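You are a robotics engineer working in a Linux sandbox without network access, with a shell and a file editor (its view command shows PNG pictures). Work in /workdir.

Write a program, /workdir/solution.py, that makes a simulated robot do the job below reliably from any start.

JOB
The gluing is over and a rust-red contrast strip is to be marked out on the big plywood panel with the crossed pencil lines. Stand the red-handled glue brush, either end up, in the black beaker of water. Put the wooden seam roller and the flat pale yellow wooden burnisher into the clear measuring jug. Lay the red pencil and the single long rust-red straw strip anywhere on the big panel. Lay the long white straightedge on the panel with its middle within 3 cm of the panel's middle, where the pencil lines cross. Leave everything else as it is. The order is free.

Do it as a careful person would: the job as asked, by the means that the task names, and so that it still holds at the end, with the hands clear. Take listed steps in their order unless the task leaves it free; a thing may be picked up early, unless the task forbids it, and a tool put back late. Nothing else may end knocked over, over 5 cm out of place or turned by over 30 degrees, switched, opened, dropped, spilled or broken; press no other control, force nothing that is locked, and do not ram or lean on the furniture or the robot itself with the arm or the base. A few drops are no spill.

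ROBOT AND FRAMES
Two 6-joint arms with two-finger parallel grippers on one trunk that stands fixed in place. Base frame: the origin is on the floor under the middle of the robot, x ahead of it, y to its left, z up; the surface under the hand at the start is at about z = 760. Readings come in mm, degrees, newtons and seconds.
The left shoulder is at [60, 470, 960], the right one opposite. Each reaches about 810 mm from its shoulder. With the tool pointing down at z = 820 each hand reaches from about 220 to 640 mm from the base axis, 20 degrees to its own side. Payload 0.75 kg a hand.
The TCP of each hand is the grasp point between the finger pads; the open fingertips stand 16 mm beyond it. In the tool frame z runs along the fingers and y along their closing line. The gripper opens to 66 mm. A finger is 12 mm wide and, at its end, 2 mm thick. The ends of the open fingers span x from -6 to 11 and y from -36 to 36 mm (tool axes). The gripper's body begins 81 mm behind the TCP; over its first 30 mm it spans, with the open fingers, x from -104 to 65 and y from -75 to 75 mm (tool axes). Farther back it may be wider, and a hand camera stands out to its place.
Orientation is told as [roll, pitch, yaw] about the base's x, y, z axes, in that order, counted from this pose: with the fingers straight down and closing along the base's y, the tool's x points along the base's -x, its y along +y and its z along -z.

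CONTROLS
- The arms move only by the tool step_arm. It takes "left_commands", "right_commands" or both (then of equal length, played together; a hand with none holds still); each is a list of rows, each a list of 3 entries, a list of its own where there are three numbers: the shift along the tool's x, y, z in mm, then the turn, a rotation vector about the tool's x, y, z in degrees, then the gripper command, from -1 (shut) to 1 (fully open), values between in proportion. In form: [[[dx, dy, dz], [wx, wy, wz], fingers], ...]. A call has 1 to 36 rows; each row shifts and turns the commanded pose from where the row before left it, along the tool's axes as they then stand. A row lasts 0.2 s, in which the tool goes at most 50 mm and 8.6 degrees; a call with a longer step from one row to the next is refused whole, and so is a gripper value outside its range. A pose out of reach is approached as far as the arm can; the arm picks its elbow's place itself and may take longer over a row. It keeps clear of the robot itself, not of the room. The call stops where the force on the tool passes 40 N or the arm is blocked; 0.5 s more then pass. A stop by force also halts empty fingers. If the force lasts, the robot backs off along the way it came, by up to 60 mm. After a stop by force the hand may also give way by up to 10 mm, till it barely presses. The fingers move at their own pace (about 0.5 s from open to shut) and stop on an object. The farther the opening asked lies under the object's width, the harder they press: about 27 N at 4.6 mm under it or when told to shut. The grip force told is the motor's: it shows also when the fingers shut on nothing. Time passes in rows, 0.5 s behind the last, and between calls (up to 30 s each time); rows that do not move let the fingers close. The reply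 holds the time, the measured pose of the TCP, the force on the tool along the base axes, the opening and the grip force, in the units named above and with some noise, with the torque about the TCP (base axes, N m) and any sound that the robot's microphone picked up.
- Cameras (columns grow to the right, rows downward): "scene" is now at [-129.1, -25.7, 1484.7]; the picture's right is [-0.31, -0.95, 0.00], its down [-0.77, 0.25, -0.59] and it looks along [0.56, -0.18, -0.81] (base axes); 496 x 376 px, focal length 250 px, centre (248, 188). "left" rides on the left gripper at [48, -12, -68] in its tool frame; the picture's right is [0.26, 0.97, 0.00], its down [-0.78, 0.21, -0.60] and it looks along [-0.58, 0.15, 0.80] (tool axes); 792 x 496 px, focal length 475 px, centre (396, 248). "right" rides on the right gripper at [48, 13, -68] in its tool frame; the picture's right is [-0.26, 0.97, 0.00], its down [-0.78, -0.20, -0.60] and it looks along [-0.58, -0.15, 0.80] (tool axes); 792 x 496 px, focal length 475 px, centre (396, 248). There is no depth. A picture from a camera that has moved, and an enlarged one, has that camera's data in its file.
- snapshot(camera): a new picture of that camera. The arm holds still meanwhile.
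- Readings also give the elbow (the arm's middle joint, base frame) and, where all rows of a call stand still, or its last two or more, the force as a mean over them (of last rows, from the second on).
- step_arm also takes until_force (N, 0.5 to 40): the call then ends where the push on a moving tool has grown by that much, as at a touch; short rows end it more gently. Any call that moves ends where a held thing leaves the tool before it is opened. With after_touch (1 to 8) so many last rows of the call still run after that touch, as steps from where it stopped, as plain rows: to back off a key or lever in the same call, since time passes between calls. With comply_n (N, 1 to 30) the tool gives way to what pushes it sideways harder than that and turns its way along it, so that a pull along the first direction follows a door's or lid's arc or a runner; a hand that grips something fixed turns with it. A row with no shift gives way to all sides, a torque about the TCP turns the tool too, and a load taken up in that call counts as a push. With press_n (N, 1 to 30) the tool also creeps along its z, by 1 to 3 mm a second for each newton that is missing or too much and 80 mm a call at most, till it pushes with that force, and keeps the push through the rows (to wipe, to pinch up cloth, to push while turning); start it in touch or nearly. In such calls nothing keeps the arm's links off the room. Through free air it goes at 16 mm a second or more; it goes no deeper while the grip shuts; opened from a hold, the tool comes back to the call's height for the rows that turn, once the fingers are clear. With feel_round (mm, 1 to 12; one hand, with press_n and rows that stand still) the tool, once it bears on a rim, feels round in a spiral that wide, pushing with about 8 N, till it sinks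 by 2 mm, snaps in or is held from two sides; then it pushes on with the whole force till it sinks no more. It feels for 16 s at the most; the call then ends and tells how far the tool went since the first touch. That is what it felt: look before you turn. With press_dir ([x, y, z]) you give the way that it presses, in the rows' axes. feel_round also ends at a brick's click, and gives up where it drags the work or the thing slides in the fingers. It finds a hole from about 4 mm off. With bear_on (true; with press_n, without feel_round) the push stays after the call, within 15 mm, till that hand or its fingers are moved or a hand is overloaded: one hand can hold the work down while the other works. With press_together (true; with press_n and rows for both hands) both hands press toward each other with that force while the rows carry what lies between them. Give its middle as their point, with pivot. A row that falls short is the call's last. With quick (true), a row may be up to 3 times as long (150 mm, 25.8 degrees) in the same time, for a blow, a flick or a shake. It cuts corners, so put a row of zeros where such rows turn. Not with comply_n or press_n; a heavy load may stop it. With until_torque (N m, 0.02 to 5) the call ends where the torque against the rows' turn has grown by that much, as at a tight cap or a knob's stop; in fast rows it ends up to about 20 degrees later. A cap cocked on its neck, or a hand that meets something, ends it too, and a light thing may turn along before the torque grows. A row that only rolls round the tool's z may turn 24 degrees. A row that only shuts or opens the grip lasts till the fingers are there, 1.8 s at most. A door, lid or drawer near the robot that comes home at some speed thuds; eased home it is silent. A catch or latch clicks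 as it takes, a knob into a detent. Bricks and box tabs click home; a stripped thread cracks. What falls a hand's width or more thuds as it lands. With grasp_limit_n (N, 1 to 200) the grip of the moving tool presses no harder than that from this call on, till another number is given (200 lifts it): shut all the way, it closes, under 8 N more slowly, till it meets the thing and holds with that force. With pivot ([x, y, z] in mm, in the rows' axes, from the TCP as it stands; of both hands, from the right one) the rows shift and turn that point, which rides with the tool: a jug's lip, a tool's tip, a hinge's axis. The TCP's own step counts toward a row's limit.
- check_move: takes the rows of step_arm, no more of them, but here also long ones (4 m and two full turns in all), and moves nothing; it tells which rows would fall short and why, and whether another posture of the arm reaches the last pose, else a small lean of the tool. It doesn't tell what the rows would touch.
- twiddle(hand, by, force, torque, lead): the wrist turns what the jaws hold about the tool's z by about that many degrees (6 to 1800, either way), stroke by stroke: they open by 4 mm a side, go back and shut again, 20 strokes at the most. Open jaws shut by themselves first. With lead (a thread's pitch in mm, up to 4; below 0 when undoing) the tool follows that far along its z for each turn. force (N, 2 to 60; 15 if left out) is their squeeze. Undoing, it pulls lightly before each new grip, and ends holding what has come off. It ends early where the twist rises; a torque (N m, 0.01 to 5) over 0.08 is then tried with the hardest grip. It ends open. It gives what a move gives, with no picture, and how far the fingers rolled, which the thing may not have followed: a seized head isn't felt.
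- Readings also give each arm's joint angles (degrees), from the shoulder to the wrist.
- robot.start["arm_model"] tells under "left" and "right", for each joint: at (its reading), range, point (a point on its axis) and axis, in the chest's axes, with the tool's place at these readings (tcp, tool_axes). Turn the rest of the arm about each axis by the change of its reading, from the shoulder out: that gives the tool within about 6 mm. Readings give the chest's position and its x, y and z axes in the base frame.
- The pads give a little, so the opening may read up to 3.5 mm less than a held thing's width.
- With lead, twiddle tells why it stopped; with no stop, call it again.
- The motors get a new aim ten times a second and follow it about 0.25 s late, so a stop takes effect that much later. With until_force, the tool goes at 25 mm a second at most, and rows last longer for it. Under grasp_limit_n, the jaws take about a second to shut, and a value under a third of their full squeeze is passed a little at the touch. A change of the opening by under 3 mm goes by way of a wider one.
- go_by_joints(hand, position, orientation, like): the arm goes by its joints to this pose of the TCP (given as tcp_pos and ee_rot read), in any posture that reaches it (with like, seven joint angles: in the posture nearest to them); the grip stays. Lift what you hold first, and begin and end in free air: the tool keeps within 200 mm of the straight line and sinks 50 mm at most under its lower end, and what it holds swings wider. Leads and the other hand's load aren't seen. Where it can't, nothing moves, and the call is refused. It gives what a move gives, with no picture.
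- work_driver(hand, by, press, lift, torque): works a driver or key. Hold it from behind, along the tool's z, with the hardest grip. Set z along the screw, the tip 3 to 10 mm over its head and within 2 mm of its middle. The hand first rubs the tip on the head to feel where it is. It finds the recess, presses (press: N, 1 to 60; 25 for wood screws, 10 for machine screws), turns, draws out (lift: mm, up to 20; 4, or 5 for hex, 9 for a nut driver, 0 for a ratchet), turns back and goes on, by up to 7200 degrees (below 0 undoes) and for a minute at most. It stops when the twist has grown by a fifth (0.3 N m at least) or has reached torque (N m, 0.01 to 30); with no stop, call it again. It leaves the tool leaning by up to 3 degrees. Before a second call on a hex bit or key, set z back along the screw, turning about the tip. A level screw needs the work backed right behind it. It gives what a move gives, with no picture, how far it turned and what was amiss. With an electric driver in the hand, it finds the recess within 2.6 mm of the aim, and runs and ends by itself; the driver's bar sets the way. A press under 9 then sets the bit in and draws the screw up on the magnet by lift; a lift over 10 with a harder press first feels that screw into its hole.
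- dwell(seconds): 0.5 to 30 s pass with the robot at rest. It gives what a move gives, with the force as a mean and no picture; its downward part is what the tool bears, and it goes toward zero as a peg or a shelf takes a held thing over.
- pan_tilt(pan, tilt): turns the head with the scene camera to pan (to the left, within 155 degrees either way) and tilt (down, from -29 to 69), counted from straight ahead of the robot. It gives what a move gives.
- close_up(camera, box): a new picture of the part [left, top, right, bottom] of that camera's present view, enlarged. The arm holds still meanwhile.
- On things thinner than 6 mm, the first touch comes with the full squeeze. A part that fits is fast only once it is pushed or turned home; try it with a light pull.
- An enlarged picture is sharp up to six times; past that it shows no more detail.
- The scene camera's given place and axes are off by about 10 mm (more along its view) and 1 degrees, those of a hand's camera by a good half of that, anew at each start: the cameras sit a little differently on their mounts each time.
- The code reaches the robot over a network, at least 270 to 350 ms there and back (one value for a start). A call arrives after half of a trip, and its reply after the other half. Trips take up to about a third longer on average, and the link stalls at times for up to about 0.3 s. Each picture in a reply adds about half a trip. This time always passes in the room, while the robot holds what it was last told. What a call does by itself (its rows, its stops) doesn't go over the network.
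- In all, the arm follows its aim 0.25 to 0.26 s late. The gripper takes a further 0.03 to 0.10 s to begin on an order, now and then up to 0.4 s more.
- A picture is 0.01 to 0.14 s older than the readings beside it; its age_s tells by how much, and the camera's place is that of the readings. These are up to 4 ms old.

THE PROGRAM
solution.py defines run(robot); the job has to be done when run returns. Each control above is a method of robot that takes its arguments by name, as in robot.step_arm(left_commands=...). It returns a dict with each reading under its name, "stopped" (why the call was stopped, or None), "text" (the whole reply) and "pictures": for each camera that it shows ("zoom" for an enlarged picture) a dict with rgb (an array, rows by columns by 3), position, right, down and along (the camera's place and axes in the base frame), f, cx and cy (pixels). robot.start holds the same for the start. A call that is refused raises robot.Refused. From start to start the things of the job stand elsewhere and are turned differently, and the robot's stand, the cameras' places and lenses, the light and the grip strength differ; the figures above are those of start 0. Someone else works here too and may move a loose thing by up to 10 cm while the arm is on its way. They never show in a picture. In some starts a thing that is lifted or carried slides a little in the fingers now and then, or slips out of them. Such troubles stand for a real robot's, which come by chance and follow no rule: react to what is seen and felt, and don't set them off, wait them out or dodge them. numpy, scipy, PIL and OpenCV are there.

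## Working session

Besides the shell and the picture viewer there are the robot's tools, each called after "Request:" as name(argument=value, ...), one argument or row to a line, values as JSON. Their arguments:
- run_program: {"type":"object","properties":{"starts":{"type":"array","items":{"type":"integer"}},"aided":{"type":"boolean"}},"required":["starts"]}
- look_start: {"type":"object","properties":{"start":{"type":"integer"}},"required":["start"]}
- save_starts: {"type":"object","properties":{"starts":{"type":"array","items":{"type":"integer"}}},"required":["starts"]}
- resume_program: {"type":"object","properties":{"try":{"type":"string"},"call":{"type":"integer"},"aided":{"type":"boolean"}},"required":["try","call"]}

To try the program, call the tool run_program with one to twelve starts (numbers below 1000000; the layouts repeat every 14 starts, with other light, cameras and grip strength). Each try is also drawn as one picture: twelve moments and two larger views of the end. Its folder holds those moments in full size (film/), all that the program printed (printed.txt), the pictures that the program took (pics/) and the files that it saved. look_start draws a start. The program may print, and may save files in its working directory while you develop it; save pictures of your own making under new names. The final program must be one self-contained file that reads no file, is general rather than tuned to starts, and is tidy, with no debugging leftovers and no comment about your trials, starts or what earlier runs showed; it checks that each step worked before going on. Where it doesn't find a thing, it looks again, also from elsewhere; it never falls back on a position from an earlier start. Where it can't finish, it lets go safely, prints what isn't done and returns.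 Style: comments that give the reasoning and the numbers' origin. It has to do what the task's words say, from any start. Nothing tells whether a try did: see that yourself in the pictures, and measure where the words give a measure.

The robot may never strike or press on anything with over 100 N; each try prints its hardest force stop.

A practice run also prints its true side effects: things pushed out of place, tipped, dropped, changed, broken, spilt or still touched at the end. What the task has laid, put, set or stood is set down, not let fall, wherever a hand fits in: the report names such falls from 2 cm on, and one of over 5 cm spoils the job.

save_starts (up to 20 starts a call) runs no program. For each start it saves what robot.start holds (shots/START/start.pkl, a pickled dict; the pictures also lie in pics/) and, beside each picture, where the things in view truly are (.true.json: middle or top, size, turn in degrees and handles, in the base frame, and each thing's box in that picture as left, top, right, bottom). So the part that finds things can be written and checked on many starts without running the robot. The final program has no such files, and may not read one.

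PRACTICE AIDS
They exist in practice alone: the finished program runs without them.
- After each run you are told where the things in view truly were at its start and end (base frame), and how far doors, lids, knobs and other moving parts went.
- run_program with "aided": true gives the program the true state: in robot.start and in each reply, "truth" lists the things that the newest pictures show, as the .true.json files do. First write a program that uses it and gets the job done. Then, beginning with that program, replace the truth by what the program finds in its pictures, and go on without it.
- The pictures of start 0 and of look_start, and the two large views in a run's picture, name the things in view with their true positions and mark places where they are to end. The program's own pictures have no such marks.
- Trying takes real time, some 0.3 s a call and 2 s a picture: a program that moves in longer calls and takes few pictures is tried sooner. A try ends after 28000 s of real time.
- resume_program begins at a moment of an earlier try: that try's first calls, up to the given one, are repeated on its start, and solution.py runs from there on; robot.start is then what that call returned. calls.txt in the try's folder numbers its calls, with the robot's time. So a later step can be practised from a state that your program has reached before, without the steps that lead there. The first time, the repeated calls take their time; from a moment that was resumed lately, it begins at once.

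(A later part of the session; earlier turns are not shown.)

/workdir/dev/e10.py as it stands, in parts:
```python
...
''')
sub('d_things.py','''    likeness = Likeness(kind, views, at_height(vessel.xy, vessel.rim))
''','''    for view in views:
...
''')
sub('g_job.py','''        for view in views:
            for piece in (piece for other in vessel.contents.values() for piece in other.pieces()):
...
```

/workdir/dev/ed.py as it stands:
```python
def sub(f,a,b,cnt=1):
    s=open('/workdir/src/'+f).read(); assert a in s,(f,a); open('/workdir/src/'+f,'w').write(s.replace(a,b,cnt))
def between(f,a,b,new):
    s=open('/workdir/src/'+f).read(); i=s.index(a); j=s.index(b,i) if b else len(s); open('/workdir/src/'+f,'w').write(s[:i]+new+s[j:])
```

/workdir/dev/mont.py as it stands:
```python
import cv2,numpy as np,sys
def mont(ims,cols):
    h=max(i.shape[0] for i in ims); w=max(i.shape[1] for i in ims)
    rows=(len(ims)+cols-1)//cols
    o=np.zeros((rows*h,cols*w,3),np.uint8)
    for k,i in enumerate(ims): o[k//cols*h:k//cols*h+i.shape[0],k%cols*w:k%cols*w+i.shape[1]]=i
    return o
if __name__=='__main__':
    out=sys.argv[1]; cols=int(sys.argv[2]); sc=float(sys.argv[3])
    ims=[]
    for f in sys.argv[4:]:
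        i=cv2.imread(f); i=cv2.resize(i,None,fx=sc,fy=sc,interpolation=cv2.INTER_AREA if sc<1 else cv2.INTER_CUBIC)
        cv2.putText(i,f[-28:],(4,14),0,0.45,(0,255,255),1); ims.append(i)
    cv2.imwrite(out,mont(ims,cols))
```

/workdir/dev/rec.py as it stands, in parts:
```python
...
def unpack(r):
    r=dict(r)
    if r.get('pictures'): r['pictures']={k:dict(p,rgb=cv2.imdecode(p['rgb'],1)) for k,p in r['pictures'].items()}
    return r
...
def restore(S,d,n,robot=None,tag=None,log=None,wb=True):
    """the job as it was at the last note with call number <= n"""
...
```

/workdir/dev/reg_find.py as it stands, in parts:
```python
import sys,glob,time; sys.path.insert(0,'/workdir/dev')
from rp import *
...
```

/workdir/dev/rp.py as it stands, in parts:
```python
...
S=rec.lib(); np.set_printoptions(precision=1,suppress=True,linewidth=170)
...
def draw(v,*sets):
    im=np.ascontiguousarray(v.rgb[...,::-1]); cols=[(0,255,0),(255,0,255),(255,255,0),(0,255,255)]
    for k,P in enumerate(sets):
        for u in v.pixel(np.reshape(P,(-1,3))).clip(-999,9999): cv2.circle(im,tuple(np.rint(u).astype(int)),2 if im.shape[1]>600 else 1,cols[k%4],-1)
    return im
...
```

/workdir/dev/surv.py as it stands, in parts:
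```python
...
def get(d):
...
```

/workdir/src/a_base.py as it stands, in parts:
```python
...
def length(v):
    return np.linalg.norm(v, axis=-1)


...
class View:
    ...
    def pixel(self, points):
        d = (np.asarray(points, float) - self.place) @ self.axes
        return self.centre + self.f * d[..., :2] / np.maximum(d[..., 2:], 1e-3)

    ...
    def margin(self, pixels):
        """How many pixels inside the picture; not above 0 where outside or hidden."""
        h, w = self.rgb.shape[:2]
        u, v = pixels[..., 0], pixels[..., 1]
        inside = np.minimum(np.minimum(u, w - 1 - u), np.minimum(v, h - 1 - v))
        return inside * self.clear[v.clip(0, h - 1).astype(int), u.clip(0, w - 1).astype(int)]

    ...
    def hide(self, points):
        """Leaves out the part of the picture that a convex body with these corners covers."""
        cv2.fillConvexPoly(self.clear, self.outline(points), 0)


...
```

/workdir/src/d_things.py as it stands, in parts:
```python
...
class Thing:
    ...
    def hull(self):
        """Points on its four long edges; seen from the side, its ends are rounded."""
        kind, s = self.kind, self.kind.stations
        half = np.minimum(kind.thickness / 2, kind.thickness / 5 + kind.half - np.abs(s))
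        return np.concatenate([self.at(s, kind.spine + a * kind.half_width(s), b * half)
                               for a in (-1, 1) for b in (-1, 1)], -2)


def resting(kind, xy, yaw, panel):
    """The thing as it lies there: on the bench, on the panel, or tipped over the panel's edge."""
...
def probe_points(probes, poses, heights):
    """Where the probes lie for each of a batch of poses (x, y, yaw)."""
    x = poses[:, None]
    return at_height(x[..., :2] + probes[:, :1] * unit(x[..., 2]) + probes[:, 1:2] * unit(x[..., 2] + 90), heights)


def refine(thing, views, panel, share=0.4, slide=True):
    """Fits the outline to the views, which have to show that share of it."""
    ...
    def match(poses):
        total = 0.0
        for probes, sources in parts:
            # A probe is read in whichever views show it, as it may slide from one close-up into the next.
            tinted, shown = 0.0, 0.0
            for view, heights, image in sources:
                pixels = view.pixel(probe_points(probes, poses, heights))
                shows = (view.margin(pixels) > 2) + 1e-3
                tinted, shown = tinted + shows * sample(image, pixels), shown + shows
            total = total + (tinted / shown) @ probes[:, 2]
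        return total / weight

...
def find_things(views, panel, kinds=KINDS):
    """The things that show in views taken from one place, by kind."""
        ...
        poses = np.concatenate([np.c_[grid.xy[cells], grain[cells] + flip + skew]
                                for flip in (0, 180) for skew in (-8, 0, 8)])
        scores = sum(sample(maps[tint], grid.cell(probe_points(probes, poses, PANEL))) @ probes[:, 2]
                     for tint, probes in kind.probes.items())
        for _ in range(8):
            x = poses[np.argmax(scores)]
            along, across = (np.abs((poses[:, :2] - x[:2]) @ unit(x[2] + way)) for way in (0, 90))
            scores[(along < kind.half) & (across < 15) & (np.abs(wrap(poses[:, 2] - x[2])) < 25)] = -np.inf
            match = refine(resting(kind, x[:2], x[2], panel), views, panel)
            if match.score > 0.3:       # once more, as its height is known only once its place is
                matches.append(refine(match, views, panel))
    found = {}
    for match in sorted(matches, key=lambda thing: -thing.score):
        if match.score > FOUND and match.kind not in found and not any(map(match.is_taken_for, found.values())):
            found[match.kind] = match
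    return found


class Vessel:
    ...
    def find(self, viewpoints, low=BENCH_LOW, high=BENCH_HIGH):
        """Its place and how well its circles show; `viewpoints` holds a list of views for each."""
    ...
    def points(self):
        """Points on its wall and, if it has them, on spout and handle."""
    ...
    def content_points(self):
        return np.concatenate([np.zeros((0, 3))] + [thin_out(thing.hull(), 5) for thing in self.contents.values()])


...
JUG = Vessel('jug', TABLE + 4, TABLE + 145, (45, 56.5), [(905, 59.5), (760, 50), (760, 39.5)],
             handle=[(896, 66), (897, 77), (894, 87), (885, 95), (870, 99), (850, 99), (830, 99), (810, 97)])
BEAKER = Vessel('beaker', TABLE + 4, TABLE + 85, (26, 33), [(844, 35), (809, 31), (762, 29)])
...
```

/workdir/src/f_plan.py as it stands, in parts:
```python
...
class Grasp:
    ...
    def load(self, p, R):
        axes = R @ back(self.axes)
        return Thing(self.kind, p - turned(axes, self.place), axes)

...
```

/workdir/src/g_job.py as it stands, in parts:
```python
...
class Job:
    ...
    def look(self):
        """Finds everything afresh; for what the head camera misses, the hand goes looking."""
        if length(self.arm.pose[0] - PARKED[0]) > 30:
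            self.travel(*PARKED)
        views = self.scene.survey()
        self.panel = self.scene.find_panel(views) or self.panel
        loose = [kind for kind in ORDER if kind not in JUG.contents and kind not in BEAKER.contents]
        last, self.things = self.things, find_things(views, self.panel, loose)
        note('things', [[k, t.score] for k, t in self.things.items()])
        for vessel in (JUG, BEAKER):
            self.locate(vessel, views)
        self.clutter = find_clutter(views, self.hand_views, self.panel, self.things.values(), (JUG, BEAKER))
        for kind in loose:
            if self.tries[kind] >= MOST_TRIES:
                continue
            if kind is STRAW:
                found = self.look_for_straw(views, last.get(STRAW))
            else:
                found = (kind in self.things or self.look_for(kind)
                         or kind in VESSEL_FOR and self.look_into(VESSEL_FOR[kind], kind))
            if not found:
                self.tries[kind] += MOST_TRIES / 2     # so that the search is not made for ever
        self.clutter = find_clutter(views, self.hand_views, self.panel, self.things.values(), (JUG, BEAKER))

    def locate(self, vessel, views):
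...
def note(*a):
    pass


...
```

```bash
cd /workdir/runs/030_start132/pics; python -c "
import cv2,numpy as np
I=[cv2.imread('%03d_right.png'%k) for k in (90,97,128,134)]
cv2.imwrite('/workdir/view/a.png',np.vstack([np.hstack(I[:2]),np.hstack(I[2:])]))"; cat /workdir/src/b_arm.py
```

```text
# ---------------------------------------------------------------- the right arm

# Links, from robot.start["arm_model"]: upper arm 300 long with a 60 offset, forearm 300, hand 200.
SHOULDER = np.array([60.0, -470.0, 960.0])
UPPER_ARM = np.array([60.0, 0.0, 300.0])
FOREARM, HAND = 300.0, 200.0
WRIST_TO_TOOL = np.array([[0.0, 0, 1], [0, 1, 0], [-1, 0, 0]])
# The joints' ranges less a margin; the elbow and the wrist are also kept from straightening,
# where the joints would have to race to follow a Cartesian row.
LOWEST = np.array([-60, -60, 27, -150, 14, -166.0])
HIGHEST = np.array([120, 64, 165, 150, 120, 166.0])
# Friction makes each joint rest behind its command by about LAG, and its weight makes it sag.
# At the shoulder both grow with the reach, by the second row for each 300 mm. From the readings.
LAG = np.array([[0.15, 0.55, 0.35, 0.22, 0.22, 0.2], [0, 0.5, 0, 0, 0, 0]])
SAG = np.array([[0.0, 0.1, 0.5, 0.0, 0.0, 0.0], [0, 1.1, 0, 0, 0, 0]])
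# With the elbow bent less than this, friction alone can read as 40 N along the arm.
STRETCHED = 55.0
FULL_OPENING = 66.0
TIP = 16.0                     # the fingertips stand this far beyond the TCP
PARKED = (np.array([300.0, -530, 1080]), pointing(0))     # clear of the scene camera's view
# The hand as boxes (lowest and highest corner, tool axes), measured in the pictures and within
# the given bounds: the fingers' rail, the hand camera, the second camera's housing, the wrist.
HAND_BOXES = np.array([[(-32, -75, -115), (32, 75, -81)], [(25, 0, -110), (70, 30, -66)],
                       [(-104, -25, -160), (-30, 25, -97)], [(-33, -33, -235), (33, 33, -115)]], float)
HAND_CORNERS = np.array([low + (high - low) * (i, j, k / 2)
                         for low, high in HAND_BOXES for i, j, k in np.ndindex(2, 2, 3)])


def finger_corners(opening, slack):
    """The two fingers as wedges, as far up as the hand camera sees them."""
    return [np.array([(2.5 + x * (half + slack), side * (opening / 2 + y), z)
                      for z, half, thick in ((TIP + slack, 6, 3), (-40, 24, 34))
                      for x in (-1, 1) for y in (-slack, thick + slack)]) for side in (-1, 1)]


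def fingertips(opening):
    """Corners of the fingers' ends, which are 12 wide and stand 2.5 off the tool's axis."""
    return np.stack([xyz(x, side * (opening / 2 + 1.5), TIP) for x in (-3.5, 8.5) for side in (-1, 1)], -2)


def forward(q):
    """TCP, tool axes, elbow and wrist for six joint angles."""
    q = np.moveaxis(q, -1, 0)
    upper = rot('z', q[0]) @ rot('y', q[1])
    elbow = SHOULDER + upper @ UPPER_ARM
    fore = upper @ rot('y', q[2] - 90)
    wrist = elbow + FOREARM * fore[..., 0]
    hand = fore @ rot('x', q[3]) @ rot('y', q[4]) @ rot('x', q[5])
    return wrist + HAND * hand[..., 0], hand @ WRIST_TO_TOOL, elbow, wrist


def inverse(p, R):
    """Joint angles with the elbow up and the wrist bent down."""
    w = p - HAND * R[..., 2] - SHOULDER
    upper = length(UPPER_ARM)
    d = np.clip(length(w), 50, upper + FOREARM - 0.01)
    offset = np.degrees(np.arctan2(UPPER_ARM[0], UPPER_ARM[2]))
    at_shoulder = np.degrees(np.arccos((upper ** 2 + d * d - FOREARM ** 2) / (2 * upper * d)))
    at_elbow = np.degrees(np.arccos((upper ** 2 + FOREARM ** 2 - d * d) / (2 * upper * FOREARM)))
    q = [bearing(w), np.degrees(np.arccos(w[..., 2] / length(w))) - at_shoulder - offset, 180 - at_elbow + offset]
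    M = back(rot('z', q[0]) @ rot('y', q[1] + q[2] - 90)) @ R @ WRIST_TO_TOOL.T
    wrist = [np.arctan2(M[..., 1, 0], -M[..., 2, 0]), np.arccos(M[..., 0, 0].clip(-1, 1)),
             np.arctan2(M[..., 0, 1], M[..., 0, 2])]
    q[2] = q[2] - 0.2 * np.maximum(length(w) - d, 0)      # the farther out of reach, the farther past its limit
    return np.stack(q + list(np.degrees(wrist)), -1)


def leeway(q):
    """Degrees to the nearest joint limit; below 0 if one is passed."""
    return np.minimum(q - LOWEST, HIGHEST - q).min(-1)


def told_pose(reply, hand):
    R = Rotation.from_euler('xyz', reply[hand + '_ee_rot'], degrees=True).as_matrix() @ TOOL_DOWN
    return np.array(reply[hand + '_tcp_pos'], float), R


def rows_between(start, end, fingers, mm=45.0, deg=8.0):
    """step_arm rows along the straight line from one pose to another."""
    (p, R), (p_end, R_end) = start, end
    w = turn_of(R.T @ R_end)
    n = int(max(1, np.ceil(length(p_end - p) / mm), np.ceil(length(w) / deg)))
    return [[((R @ turn(w * i / n)).T @ (p_end - p) / n).tolist(), (w / n).tolist(), fingers]
            for i in range(n)]


class Arm:
    """The right arm: where it truly is, and moves that make up for its friction."""

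    # The error model: six joint offsets, shift and turn of the hand camera on its mount, shift
    # and turn of the arm's base in the map. These are the sizes expected of them.
    SPREAD = np.r_[[3.0] * 6, [6.0] * 3, [0.7] * 3, [15.0] * 3, [0.4, 0.4, 1.0]]

    def __init__(self, robot):
        self.robot = robot
        self.errors = np.zeros(18)
        self.gains = 1.0               # the hand camera's white balance
        self.fingers = 1.0
        self.caution = 0.0             # extra distance to keep from the robot's own body
        self.read(robot.start)
        p, R = told_pose(robot.start, 'right')
        camera = View(robot.start['pictures']['right'])
        self.mount = (R.T @ (camera.place - p), R.T @ camera.axes)
        self.resume()

    def read(self, reply):
        self.q = inverse(*told_pose(reply, 'right'))
        self.opening = reply['right_opening']
        self.push = reply.get('right_mean force', reply['right_ft_force'])[2]      # upward, friction included
        self.posture = list(reply['right_joint angles'])

    def resume(self):
        """At the start and after a stop the command is only known to stand near the arm."""
        self.command, self.command_known = self.q.copy(), False
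        self.sense = np.zeros(6)       # which way each joint last moved
        self.trim = np.zeros(6)        # what LAG and SAG miss in the present posture

    def true_pose(self, q, errors=None):
        e = self.errors if errors is None else errors
        p, R = forward(q + e[:6])[:2]
        base = turn(e[15:])
        return SHOULDER + e[12:15] + (p - SHOULDER) @ base.T, base @ R

    def joints(self, p, R):
        """The readings at which the tool truly has this pose."""
        base = turn(self.errors[15:])
        return inverse(SHOULDER + (p - SHOULDER - self.errors[12:15]) @ base, base.T @ R) - self.errors[:6]

    @property
    def pose(self):
        return self.true_pose(self.q)

    def camera_pose(self, q, errors=None):
        e = self.errors if errors is None else errors
        p, R = self.true_pose(q, e)
        return p + R @ (self.mount[0] + e[6:9]), R @ turn(e[9:12]) @ self.mount[1]

    def view(self, shot, masked=True):
        """A shot of the hand camera, placed by the error model, with the fingers masked out."""
        picture, q, opening = shot
        view = View(picture, *self.camera_pose(q), self.gains)
        slack = 2 if self.errors.any() else 9       # the mount's error, until it is known
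        for corners in finger_corners(opening, slack) if masked else ():
            view.hide(spread_out(*self.true_pose(q), corners))
        return view

    def hide_from(self, view):
        """Masks the hand and the forearm out of a view of the scene camera."""
        for corners in list(HAND_CORNERS.reshape(4, -1, 3)) + finger_corners(self.opening, 1):
            view.hide(spread_out(*self.pose, corners))
        joints = np.array(forward(self.q + self.errors[:6])[2:]) + self.errors[12:15]
        view.hide(joints[:, None] + 45 * np.r_[np.eye(3), -np.eye(3)])
        return view

    def shoot(self):
        """A hand picture, with the joint angles that go with the camera place told in it."""
        picture = self.robot.snapshot(camera='right')['pictures']['right']
        told = View(picture)
        R = told.axes @ self.mount[1].T
        return picture, inverse(told.place - R @ self.mount[0], R), self.opening

    def play(self, rows, **options):
        for first in range(0, len(rows), 36):
            try:
                reply = self.robot.step_arm(right_commands=rows[first:first + 36], **options)
            except self.robot.Refused as refusal:
                self.resume()
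                raise Setback('a move was refused: %s' % refusal) from refusal
            self.read(reply)
            if reply['stopped']:
                self.resume()
                raise Stop(reply['stopped'].split('(the readings')[0])
            if 'right hand out of reach' in reply['text']:
                self.resume()
                self.caution += 10
                raise Setback('the arm could not get there')

    def rows_through(self, path):
        """Rows through these joint angles, each command led by the joint's lag."""
        rows, last = [], self.q
        for q in path:
            # A joint takes up its lag the other way over 0.3 degrees, so that noise does not.
            self.sense = np.clip(self.sense + (q - last) / 0.3, -1, 1)
            tcp, _, elbow, wrist = forward(q)
            reach = [1, (0.45 * elbow + 0.35 * wrist + 0.2 * tcp - SHOULDER)[:2] @ unit(q[0]) / 300]
            command = q + (reach @ LAG) * self.sense - reach @ SAG + self.trim
            rows += rows_between(forward(self.command)[:2], forward(command)[:2], self.fingers)
            self.command, last = command, q
        return rows + [[[0, 0, 0], [0, 0, 0], self.fingers]] * 2

    def follow(self, path):
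        """Along these joint angles, and on again after a stop that friction explains."""
        for again in (True, True, True, False):
            try:
                return self.play(self.rows_through(path))
            except Stop as stop:
                note('stop', stop, self.q)
                if not (again and 'force' in str(stop) and self.q[2] < STRETCHED + 5):
                    raise
                path = path[np.argmin(length(np.array(path) - self.q)):]

    def swing_path(self, start, end, mm=32.0):
        """Joint-linear steps short enough for one row each."""
        (p, R), (p_end, R_end) = forward(start)[:2], forward(end)[:2]
        n = int(max(1, np.ceil(np.abs(end - start).max() / 6.5), np.ceil(length(p_end - p) / mm),
                    np.ceil(length(turn_of(R.T @ R_end)) / 7)))
        return [start + (end - start) * i / n for i in range(1, n + 1)]

    def line_path(self, start, end, mm):
        (p, R), (p_end, R_end) = start, end
        w = turn_of(R.T @ R_end)
        n = int(max(1, np.ceil(length(p_end - p) / mm), np.ceil(length(w) / 4)))
        return [self.joints(p + (p_end - p) * i / n, R @ turn(w * i / n)) for i in range(1, n + 1)]

    def swing(self, *stations):
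        """Briskly through free air, by way of these joint angles."""
        if not self.command_known:
            # Rows only add to the command, whereas this call sets it outright.
            p, R = forward(self.q)[:2]
            angles = Rotation.from_matrix(R @ TOOL_DOWN).as_euler('xyz', degrees=True)
            self.command, self.command_known = self.q.copy(), True
            with suppress(self.robot.Refused):
                self.read(self.robot.go_by_joints(hand='right', position=p.tolist(), orientation=angles.tolist(),
                                                  like=self.posture))
        self.trim = np.zeros(6)
        stations = (self.q,) + stations
        self.follow([q for a, b in zip(stations, stations[1:]) for q in self.swing_path(a, b)])

    def slide(self, p, R, mm=12.0, free=True):
        """Slowly along a straight line; returns by how much the TCP misses its aim.

        Where nothing is touched (`free`), the miss is friction, and the next move makes up for it.
        """
        path = self.line_path(self.pose, (p, R), mm)
        self.follow(path)
        if free:
            self.trim = (self.trim + path[-1] - self.q).clip(-1.2, 1.2)
        return self.pose[0] - p

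    def dwell(self):
        self.read(self.robot.dwell(seconds=0.5))

    def grip(self, opening, **options):
        self.fingers = float(np.clip(2 * opening / FULL_OPENING - 1, -1, 1))
        self.play([[[0, 0, 0], [0, 0, 0], self.fingers]] * 2, **options)


def withdraw_left_hand(robot):
    """The left hand has no part in the job; if it hangs over the work it goes back to its side."""
    p, R = told_pose(robot.start, 'left')
    if p[1] < 350:
        # Near its own base and high, where nothing on the bench reaches.
        rows = rows_between((p, R), (np.array([200.0, 300, 1130]), R), 1.0, mm=25)
        robot.step_arm(left_commands=rows)
```

View /workdir/view/a.png

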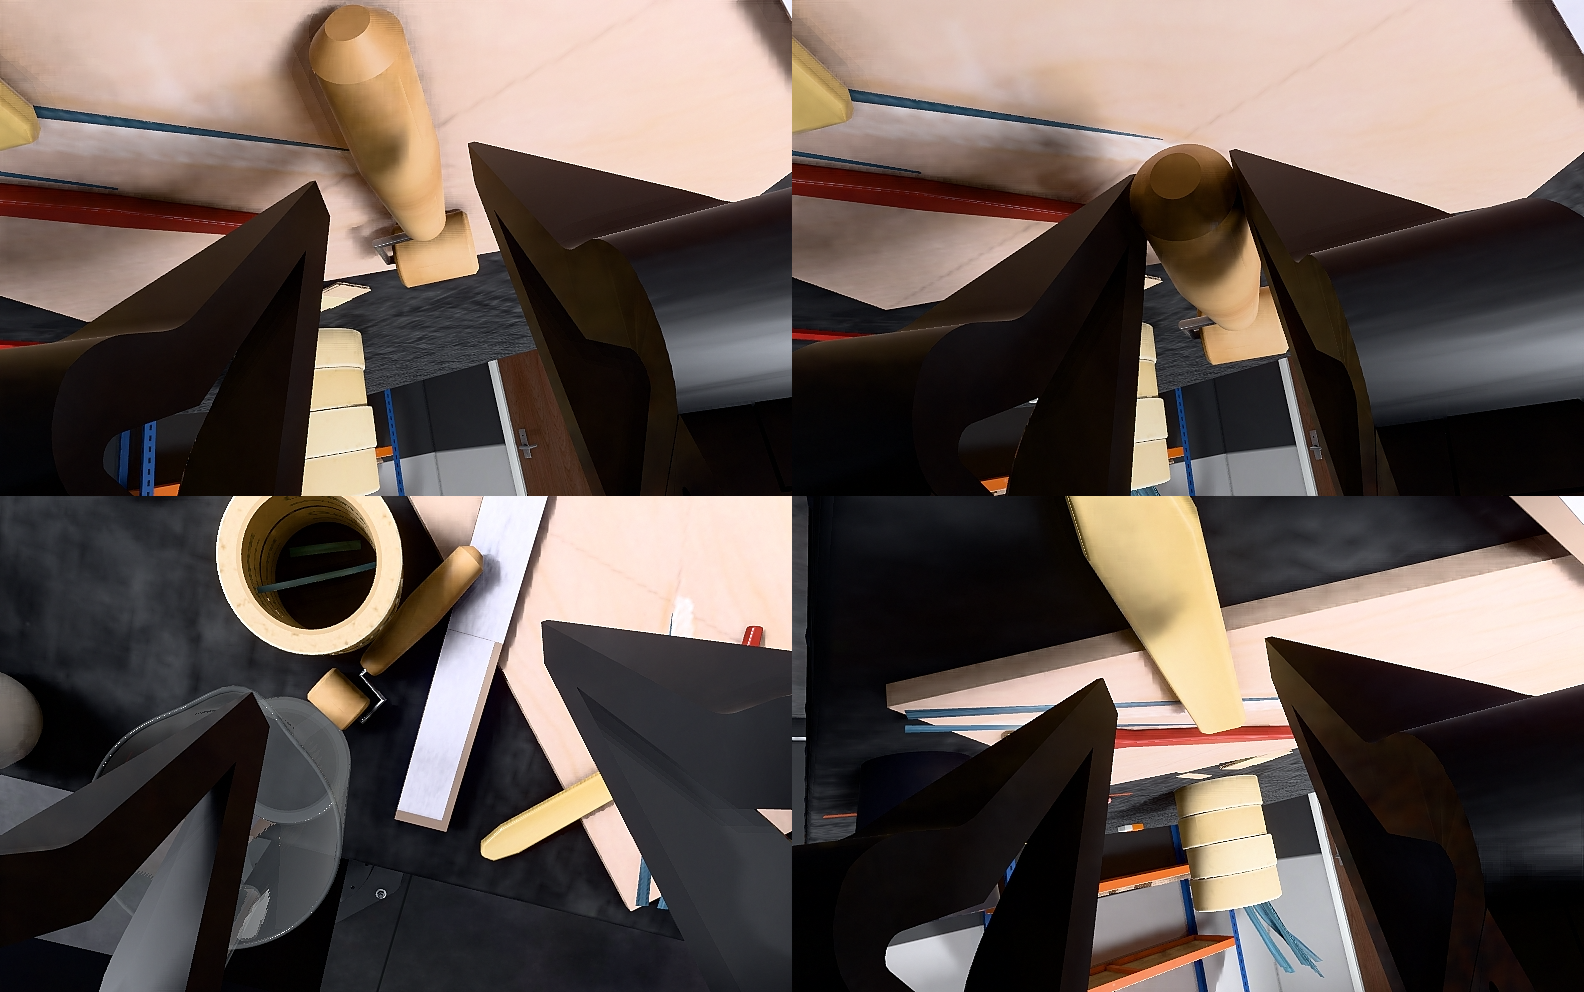

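```bash
cd /workdir/dev; cat reg_find.py; cat > /tmp/e.py <<'EOF'
import sys; sys.path.insert(0,'/workdir/dev')
from ed import *
sub('d_things.py','''            # A probe is read in whichever views show it, as it may slide from one close-up into the next.
            tinted, shown = 0.0, 0.0
            for view, heights, image in sources:
                pixels = view.pixel(probe_points(probes, poses, heights))
                shows = (view.margin(pixels) > 2) + 1e-3
''','''            # A probe is read in whichever views show it, as it may slide from one close-up into the next.
            # Where none does, the thing is as likely to be there as not.
            tinted, shown = 0.5e-3 * (probes[:, 2] > 0), 1e-3
            for view, heights, image in sources:
                pixels = view.pixel(probe_points(probes, poses, heights))
                shows = view.margin(pixels) > 2
''')
sub('d_things.py','''            match = refine(resting(kind, x[:2], x[2], panel), views, panel)
            if match.score > 0.3:       # once more, as its height is known only once its place is
                matches.append(refine(match, views, panel))
''','''            # Its height, and which parts of it show, depend on its place; so only a fit that stays put counts.
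            match = resting(kind, x[:2], x[2], panel)
            for again in (False, True, True):
                before, match = match, refine(match, views, panel)
                if match.score < 0.3:
                    break
                if again and length(match.middle - before.middle) < 4:
                    matches.append(match)
                    break
''')
sub('g_job.py','''        last, self.things = self.things, find_things(views, self.panel, loose)
        note('things', [[k, t.score] for k, t in self.things.items()])
        for vessel in (JUG, BEAKER):
            self.locate(vessel, views)
''','''        for vessel in (JUG, BEAKER):
            self.locate(vessel, views)
        for view in views:         # or the beaker's edge would pass for the end of a thing behind it
            view.hide(BEAKER.points())
        last, self.things = self.things, find_things(views, self.panel, loose)
        note('things', [[k, t.score] for k, t in self.things.items()])
''')
EOF
python /tmp/e.py; cat > t128.py <<'EOF'
from surv import *
import sys
sc,panel,F,surveys,V=get(sys.argv[1])
print(sc.gains,panel.middle,panel.angle,[s[0] for s in surveys])
for s in surveys:
    views=V(s); S.BEAKER.xy=S.BEAKER.find([views])[0]
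    for v in views: v.hide(S.BEAKER.points())
    T=S.find_things(views,panel)
    print(s[0],[(k.name.split()[-1][:6],t.middle[:2].round().astype(int).tolist(),round(float(t.yaw)),round(float(t.score),2)) for k,t in T.items()])
EOF
time python t128.py 030_start128
```

```text
import sys,glob,time; sys.path.insert(0,'/workdir/dev')
from rp import *
part,parts=int(sys.argv[1]),int(sys.argv[2])
for d in sorted(sum((glob.glob('/workdir/runs/'+a) for a in sys.argv[3:]),[]))[part::parts]:
    log=rec.load(d); sts=rec.states(S,d); job=rec.restore(S,d,sts[0][0],tag='things',log=log); line=[]
    for n,tag,st in [s for s in sts if s[1]=='things'][:7]:
        old=st['job']['things']; panel=st['job']['panel']; S.STRAW.bend_to(0*S.STRAW.spine)
        views=[job.scene.view(rec.unpack(log[j][2])['pictures']['zoom']) for j in range(n-5,n+1)]
        loose=[k for k in S.KINDS if not any(k in v[2] for v in st['vessels'])]
        t=time.process_time(); new=S.find_things(views,panel,loose); t=time.process_time()-t
        for k in loose:
            a,b=old.get(k),new.get(k)
            if k is S.STRAW and (a is None or b is not None): continue
            if a is None and b is None: line.append(f'{n}:{k.name} none'); continue
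            if a is None or b is None: line.append(f'{n}:{k.name} {a and round(a.score,2)}->{b and round(b.score,2)}'); continue
            dd=S.length(a.middle-b.middle); dy=abs(S.wrap(a.yaw-b.yaw,180 if k in(S.STRAW,S.STRAIGHTEDGE) else 360))
            if dd>3 or dy>3 or b.score<.6: line.append(f'{n}:{k.name} {a.score:.2f}->{b.score:.2f} {dd:.0f}mm {dy:.0f}deg')
    print(d.split('/')[-1],'%.1fs'%t,'; '.join(line),flush=True)
[1.  1.  1.1] [ 594.5 -204.7] 44.42071676537663 [48, 81, 112, 152, 181, 205, 251, 287, 312, 325, 349, 373, 404]
48 [('burnis', [427, -242], 179, 0.9), ('pencil', [491, -516], -178, 0.88), ('straig', [481, -151], 179, 0.85), ('straw', [491, -534], 178, 0.84), ('brush', [520, -301], -1, 0.83), ('roller', [580, -205], 180, 0.76)]
81 [('burnis', [427, -241], 179, 0.91), ('pencil', [491, -516], -178, 0.88), ('straig', [481, -151], 179, 0.85), ('straw', [491, -534], -2, 0.84), ('brush', [520, -301], -1, 0.83), ('roller', [534, -213], -12, 0.69)]
112 [('burnis', [426, -241], 179, 0.9), ('pencil', [491, -516], -178, 0.88), ('straig', [481, -151], 179, 0.85), ('straw', [491, -534], 178, 0.84), ('brush', [520, -301], -1, 0.83), ('roller', [624, -238], 1, 0.73)]
152 [('burnis', [427, -241], 179, 0.9), ('pencil', [491, -516], -178, 0.88), ('straig', [481, -151], 179, 0.85), ('straw', [491, -534], 178, 0.84), ('brush', [520, -301], -1, 0.83)]
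181 [('pencil', [491, -516], -178, 0.88), ('burnis', [631, -235], -178, 0.86), ('straig', [481, -151], -1, 0.85), ('straw', [491, -534], -2, 0.84), ('brush', [520, -301], -1, 0.83)]
205 [('pencil', [491, -516], -178, 0.88), ('burnis', [629, -234], -178, 0.86), ('straig', [481, -151], 179, 0.85), ('straw', [491, -534], -2, 0.84), ('brush', [520, -301], -1, 0.83)]
251 [('pencil', [491, -516], -178, 0.88), ('straig', [481, -151], -1, 0.85), ('straw', [491, -534], 178, 0.84), ('brush', [520, -301], -1, 0.83)]
287 [('pencil', [491, -516], -178, 0.88), ('straig', [481, -151], 179, 0.85), ('straw', [491, -534], 178, 0.84)]
312 [('pencil', [491, -516], -178, 0.88), ('straig', [691, -205], 180, 0.85), ('straw', [491, -534], 178, 0.84)]
325 [('pencil', [491, -516], -178, 0.88), ('straig', [691, -205], 0, 0.85), ('straw', [491, -534], 178, 0.84)]
349 [('pencil', [491, -516], -178, 0.87), ('straw', [491, -534], 178, 0.84), ('straig', [552, -254], 50, 0.83)]
373 [('straig', [552, -254], 50, 0.83), ('straw', [491, -534], 178, 0.83), ('pencil', [593, -336], -132, 0.8)]
404 [('straig', [552, -254], -130, 0.83), ('pencil', [593, -336], -132, 0.8), ('straw', [529, -165], 45, 0.59)]
real	2m10.366s
user	2m11.875s
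sys	0m10.162s
```

```bash
cd /workdir; cp dev/stub.py solution.py; cat solution.py
```

```text
import sys; sys.path.insert(0,'/workdir/dev')
import rec
def run(robot): rec.devrun(robot)
```

Request:
run_program(
  starts=[132,128],
)

```text
start 132: the program ran to its end; ended at 1047 s after 425 calls; force stops 0; side effects: none; picture: runs/031_start132/film.png
truly, at the start (base frame, mm): red glue brush middle [460.0, -320.0, 773.0], turned -172.0 degrees; black mixing beaker middle [350.0, -420.0, 803.0], turned 90.0 degrees; wooden seam roller middle [541.0, -244.0, 782.0], turned 90.0 degrees; measuring jug middle [355.0, -10.0, 832.0], turned 180.0 degrees; boxwood burnisher middle [391.0, -223.0, 773.0], turned 139.0 degrees; pencil middle [484.0, -571.0, 764.0], turned 165.0 degrees; pencilled plywood panel middle [549.0, -251.0, 765.0], turned 135.0 degrees; rust stock straw middle [450.0, -580.0, 760.0], its own corners [[590.0, -578.0, 760.0], [310.0, -573.0, 760.0], [310.0, -582.0, 760.0], [590.0, -587.0, 760.0]], 100% lying open; white straightedge middle [559.0, -120.0, 773.0], turned 90.0 degrees; press hand wheel middle [441.0, 485.0, 1016.0], turned to 0.0 degrees (shut 0.0, open 2088.0); press platen middle [435.0, 485.0, 858.0], slid to 0.0 (shut 0.0, open 58.0); mint nozzle cap middle [350.0, 200.0, 919.0], turned 90.0 degrees; white glue bottle middle [350.0, 200.0, 833.0], turned 90.0 degrees; trimmed straw wedge middle [404.0, -317.0, 769.0], its own corners [[478.0, -307.0, 769.0], [329.0, -322.0, 769.0], [330.0, -330.0, 769.0], [478.0, -309.0, 769.0]], 100% lying open
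truly, at the end (base frame, mm): red glue brush middle [358.0, -396.0, 843.0], turned -108.0 degrees; black mixing beaker middle [350.0, -420.0, 803.0], turned 90.0 degrees; wooden seam roller middle [367.0, -1.0, 834.0], turned -164.0 degrees; measuring jug middle [355.0, -10.0, 832.0], turned 180.0 degrees; boxwood burnisher middle [342.0, 7.0, 835.0], turned -90.0 degrees; pencil middle [559.0, -182.0, 773.0], turned -179.0 degrees; pencilled plywood panel middle [552.0, -249.0, 765.0], turned 135.0 degrees; rust stock straw middle [511.0, -293.0, 773.0], its own corners [[650.0, -282.0, 769.0], [372.0, -298.0, 769.0], [373.0, -307.0, 772.0], [651.0, -291.0, 769.0]], 100% lying open; white straightedge middle [552.0, -246.0, 773.0], turned 91.0 degrees; press hand wheel middle [441.0, 485.0, 1016.0], turned to 0.0 degrees (shut 0.0, open 2088.0); press platen middle [435.0, 485.0, 858.0], slid to 0.0 (shut 0.0, open 58.0); mint nozzle cap middle [350.0, 200.0, 919.0], turned 90.0 degrees; small hammer middle [454.0, -705.0, 771.0], turned 28.0 degrees; trimmed straw wedge middle [405.0, -315.0, 769.0], its own corners [[480.0, -312.0, 769.0], [330.0, -312.0, 769.0], [330.0, -321.0, 769.0], [480.0, -313.0, 769.0]], 100% lying open; masking tape roll middle [700.0, -560.0, 886.0], turned 70.0 degrees; white glue bottle middle [350.0, 200.0, 833.0], turned 90.0 degrees
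truly, parts that move: press hand wheel turns from 0 (shut) to 2088 (open) degrees: 0 at the start, 0 to 0 on the way, 0 at the end; press platen slides from 0 (shut) to 58 (open) mm: 0 at the start, 0 to 0 on the way, 0 at the end; seam roller wheel turns from 0 (shut) to 360 (open) degrees: -2.9 at the start, -108.1 to -0.1 on the way, -108.1 at the end
Looking again: the straightedge slipped out
Looking again: the pencil is not where it was seen
Looking again: the fingers did not close on the pencil
Looking again: the pencil is not where it was seen
Looking again: the fingers did not close on the pencil
Looking again: the pencil is not where it was seen
Looking again: the fingers did not close on the pencil
Looking again: the pencil is not where it was seen
Looking again: the fingers did not close on the pencil
Not done: pencil

start 128: the program ran to its end; ended at 788 s after 316 calls; force stops 0; side effects: none; picture: runs/031_start128/film.png
truly, at the start (base frame, mm): red glue brush middle [522.0, -297.0, 773.0], turned -1.0 degrees; black mixing beaker middle [400.0, -370.0, 803.0], turned 90.0 degrees; wooden seam roller middle [591.0, -194.0, 782.0], turned 90.0 degrees; measuring jug middle [405.0, 40.0, 832.0], turned 180.0 degrees; boxwood burnisher middle [432.0, -238.0, 774.0], turned 180.0 degrees; pencil middle [498.0, -513.0, 764.0], turned -177.0 degrees; pencilled plywood panel middle [599.0, -201.0, 765.0], turned 135.0 degrees; rust stock straw middle [500.0, -530.0, 760.0], its own corners [[640.0, -529.0, 760.0], [360.0, -522.0, 760.0], [360.0, -531.0, 760.0], [640.0, -538.0, 760.0]], 100% lying open; white straightedge middle [482.0, -147.0, 773.0], turned 90.0 degrees; press hand wheel middle [491.0, 535.0, 1016.0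], turned to 0.0 degrees (shut 0.0, open 2088.0); press platen middle [485.0, 535.0, 858.0], slid to 0.0 (shut 0.0, open 58.0); mint nozzle cap middle [400.0, 250.0, 919.0], turned 90.0 degrees; white glue bottle middle [400.0, 250.0, 833.0], turned 90.0 degrees; trimmed straw wedge middle [454.0, -267.0, 769.0], its own corners [[528.0, -257.0, 769.0], [379.0, -272.0, 769.0], [380.0, -281.0, 769.0], [528.0, -258.0, 769.0]], 100% lying open; seam roller wheel middle [525.0, -200.0, 784.0], turned to -2.9 degrees (shut 0.0, open 360.0)
truly, at the end (base frame, mm): red glue brush middle [396.0, -345.0, 843.0], turned -80.0 degrees; black mixing beaker middle [400.0, -370.0, 803.0], turned 90.0 degrees; wooden seam roller middle [421.0, 51.0, 832.0], turned 134.0 degrees; measuring jug middle [405.0, 40.0, 832.0], turned 180.0 degrees; boxwood burnisher middle [407.0, 78.0, 839.0], turned -52.0 degrees; pencil middle [556.0, -308.0, 773.0], turned -176.0 degrees; pencilled plywood panel middle [599.0, -201.0, 765.0], turned 135.0 degrees; rust stock straw middle [550.0, -255.0, 774.0], its own corners [[689.0, -251.0, 778.0], [412.0, -240.0, 778.0], [412.0, -242.0, 769.0], [689.0, -249.0, 769.0]], 100% lying open; white straightedge middle [590.0, -198.0, 773.0], turned 90.0 degrees; press hand wheel middle [491.0, 535.0, 1016.0], turned to 0.0 degrees (shut 0.0, open 2088.0); press platen middle [485.0, 535.0, 858.0], slid to 0.0 (shut 0.0, open 58.0); mint nozzle cap middle [400.0, 250.0, 919.0], turned 90.0 degrees; small hammer middle [504.0, -655.0, 771.0], turned 28.0 degrees; white glue bottle middle [400.0, 250.0, 833.0], turned 90.0 degrees; trimmed straw wedge middle [454.0, -267.0, 769.0], its own corners [[528.0, -256.0, 769.0], [379.0, -272.0, 769.0], [380.0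, -281.0, 769.0], [528.0, -258.0, 769.0]], 100% lying open
truly, parts that move: press hand wheel turns from 0 (shut) to 2088 (open) degrees: 0 at the start, 0 to 0 on the way, 0 at the end; press platen slides from 0 (shut) to 58 (open) mm: 0 at the start, 0 to 0 on the way, 0 at the end; seam roller wheel turns from 0 (shut) to 360 (open) degrees: -2.9 at the start, -168.4 to -2.9 on the way, -168.4 at the end
All six things are in their places.
```

```bash
cd /workdir/runs/031_start132; grep -n -E "things|SETBACK|plan|look for|again|seen|grip|straw" notes.txt | tail -70 | cut -c1-190
```

```text
103:181 plan brush 10.1 [-16.5 -0.04 0.20 0.23 16.2 72 31 -4.0 -7.6 0.00]
105:185 seen brush 0.93 2.3 0.21 0.21
109:189 grip 13.7 12.4
123:215 things [[pencil 0.88] [straight 0.85] [straw 0.82]]
124:215 straw 1 [[433 -582 760] -3.5 -205]
125:215 plan straight 9.8 [3.0 -15.7 0.75 -3.7 0.75 1.4 0.02]
127:219 seen straight 0.86 3.4 0.40 0.08
131:223 grip 40 40
134:227 SETBACK the straightedge slipped out
137:235 things [[pencil 0.88] [straight 0.85] [straw 0.83]]
138:235 straw 1 [[433 -582 760] -3.6 -205]
139:235 plan straight 9.8 [-0.54 -16.5 0.89 -3.7 0.42 0.99 2.5]
141:239 seen straight 0.86 3.9 0.70 0.05
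145:243 grip 40 40
152:258 things [[pencil 0.88] [straight 0.87] [straw 0.83]]
153:258 straw 1 [[433 -582 760] -3.6 -205]
154:258 plan pencil 14.0 [0.01 -9.5 0.28 0.00 6.1 66 16.7]
156:262 seen pencil 0.93 0.87 0.12 0.29
160:266 grip 6.3 7.6
167:281 things [[straight 0.87] [straw 0.84] [pencil 0.84]]
168:281 straw 1 [[434 -580 760] 177 -205]
169:281 plan straw 13.4 [1.4 0.04 0.17 0.00 -45 -48 4.5]
171:285 seen straw 0.91 4.2 0.69 -0.42
180:293 grip 1.6 9.0
187:308 things [[straight 0.86] [pencil 0.84] [straw 0.79]]
188:308 straw 1 [[499 -300 769] 1.9 25]
189:308 plan pencil 12.4 [0.18 13.2 0.76 0.00 -60 -112 -4.0]
191:312 seen pencil 0.50 -42 -13.2 4.4
192:312 SETBACK the pencil is not where it was seen
195:320 things [[straight 0.86] [pencil 0.84] [straw 0.80]]
196:320 straw 1 [[499 -300 769] 1.7 25]
197:320 plan pencil 14.0 [-0.00 14.3 1.0 0.00 -36 -98 3.5]
199:324 seen pencil 0.50 -44 -9.3 -1.7
203:328 grip 0.10 7.6
204:329 SETBACK the fingers did not close on the pencil
207:337 things [[straight 0.86] [pencil 0.84] [straw 0.80]]
208:337 straw 1 [[499 -300 769] 1.9 25]
209:337 plan pencil 13.7 [-1.9 12.5 0.70 0.00 -58 -109 -3.4]
211:341 seen pencil 0.50 -44 -14.0 6.0
212:341 SETBACK the pencil is not where it was seen
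215:349 things [[straight 0.86] [pencil 0.84] [straw 0.80]]
216:349 straw 1 [[499 -300 769] 1.6 25]
217:349 plan pencil 10.3 [-3.6 13.1 0.94 0.00 -69 -119 -10.0]
219:353 seen pencil 0.50 -43 -14.8 5.0
223:357 grip 0.00 7.6
224:358 SETBACK the fingers did not close on the pencil
227:366 things [[straight 0.86] [pencil 0.84] [straw 0.80]]
228:366 straw 1 [[499 -300 769] 1.9 25]
229:366 plan pencil 14.0 [0.01 14.3 1.0 0.00 -35 -98 3.5]
231:370 seen pencil 0.50 -42 -13.7 3.3
232:370 SETBACK the pencil is not where it was seen
235:378 things [[straight 0.86] [pencil 0.84] [straw 0.80]]
236:378 straw 1 [[499 -300 769] 1.6 25]
237:378 plan pencil 10.0 [-4.1 11.3 1.0 0.00 -70 -119 -11.4]
239:382 seen pencil 0.50 -42 -12.4 1.5
243:386 grip 0.00 7.6
244:387 SETBACK the fingers did not close on the pencil
247:395 things [[straight 0.86] [pencil 0.84] [straw 0.80]]
248:395 straw 1 [[499 -300 769] 1.5 25]
249:395 plan pencil 10.2 [-3.7 8.2 0.81 0.00 -51 -108 -0.35]
251:399 seen pencil 0.50 -41 -15.8 1.1
252:399 SETBACK the pencil is not where it was seen
255:407 things [[straight 0.86] [pencil 0.84] [straw 0.80]]
256:407 straw 1 [[499 -300 769] 1.5 25]
257:407 plan pencil 10.5 [-4.6 7.8 0.88 0.00 -61 -111 -4.5]
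259:411 seen pencil 0.50 -43 -10.4 -1.3
263:415 grip 0.00 7.6
264:416 SETBACK the fingers did not close on the pencil
267:424 things [[straight 0.87] [pencil 0.84] [straw 0.80]]
268:424 straw 1 [[500 -298 769] 1.9 25]
```

View /workdir/runs/031_start132/film.png

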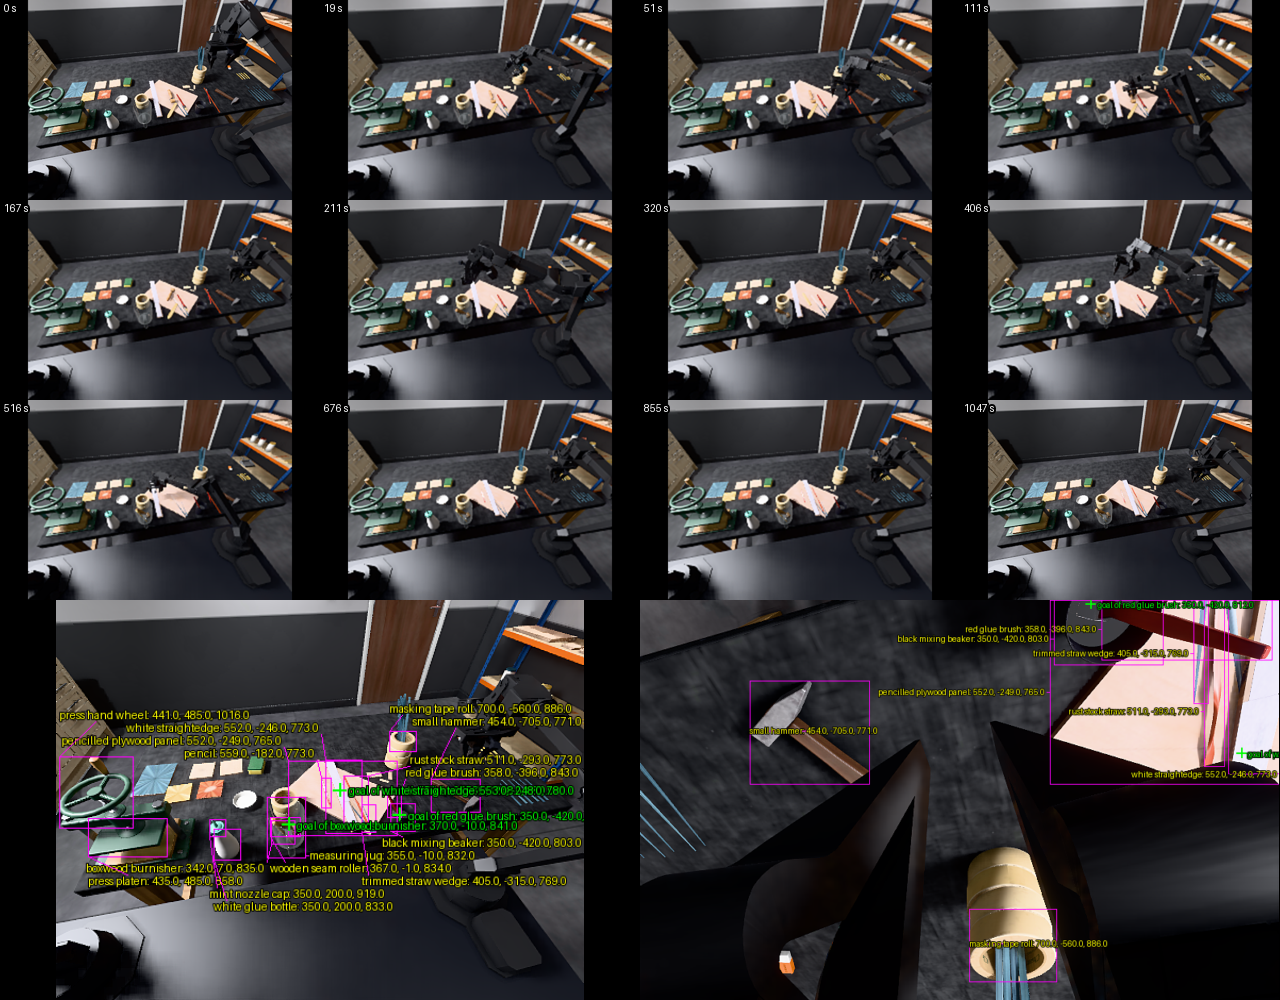

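```bash
cd /workdir/dev; cat > t132b.py <<'EOF'
from rp import *
d='/workdir/runs/031_start132'; log=rec.load(d); n=308
job=rec.restore(S,d,n,tag='things',log=log)
print({k.name:(t.middle,round(float(t.yaw))) for k,t in job.things.items()},S.BEAKER.xy)
views=[job.scene.view(rec.unpack(log[j][2])['pictures']['zoom']) for j in range(n-5,n+1)]
cv2.imwrite('../view/a.png',np.hstack([cv2.resize(draw(v,job.things[S.PENCIL].hull(),S.BEAKER.content_points()),None,fx=1.5,fy=1.5) for v in views[:2]]))
EOF
python t132b.py
```

```text
{'straightedge': (array([ 543.5, -251.2,  773. ]), -179), 'pencil': (array([ 420. , -437. ,  771.1]), 180), 'rust straw': (array([ 498.6, -300.5,  769.2]), -178)} [ 336.4 -421.4]
```

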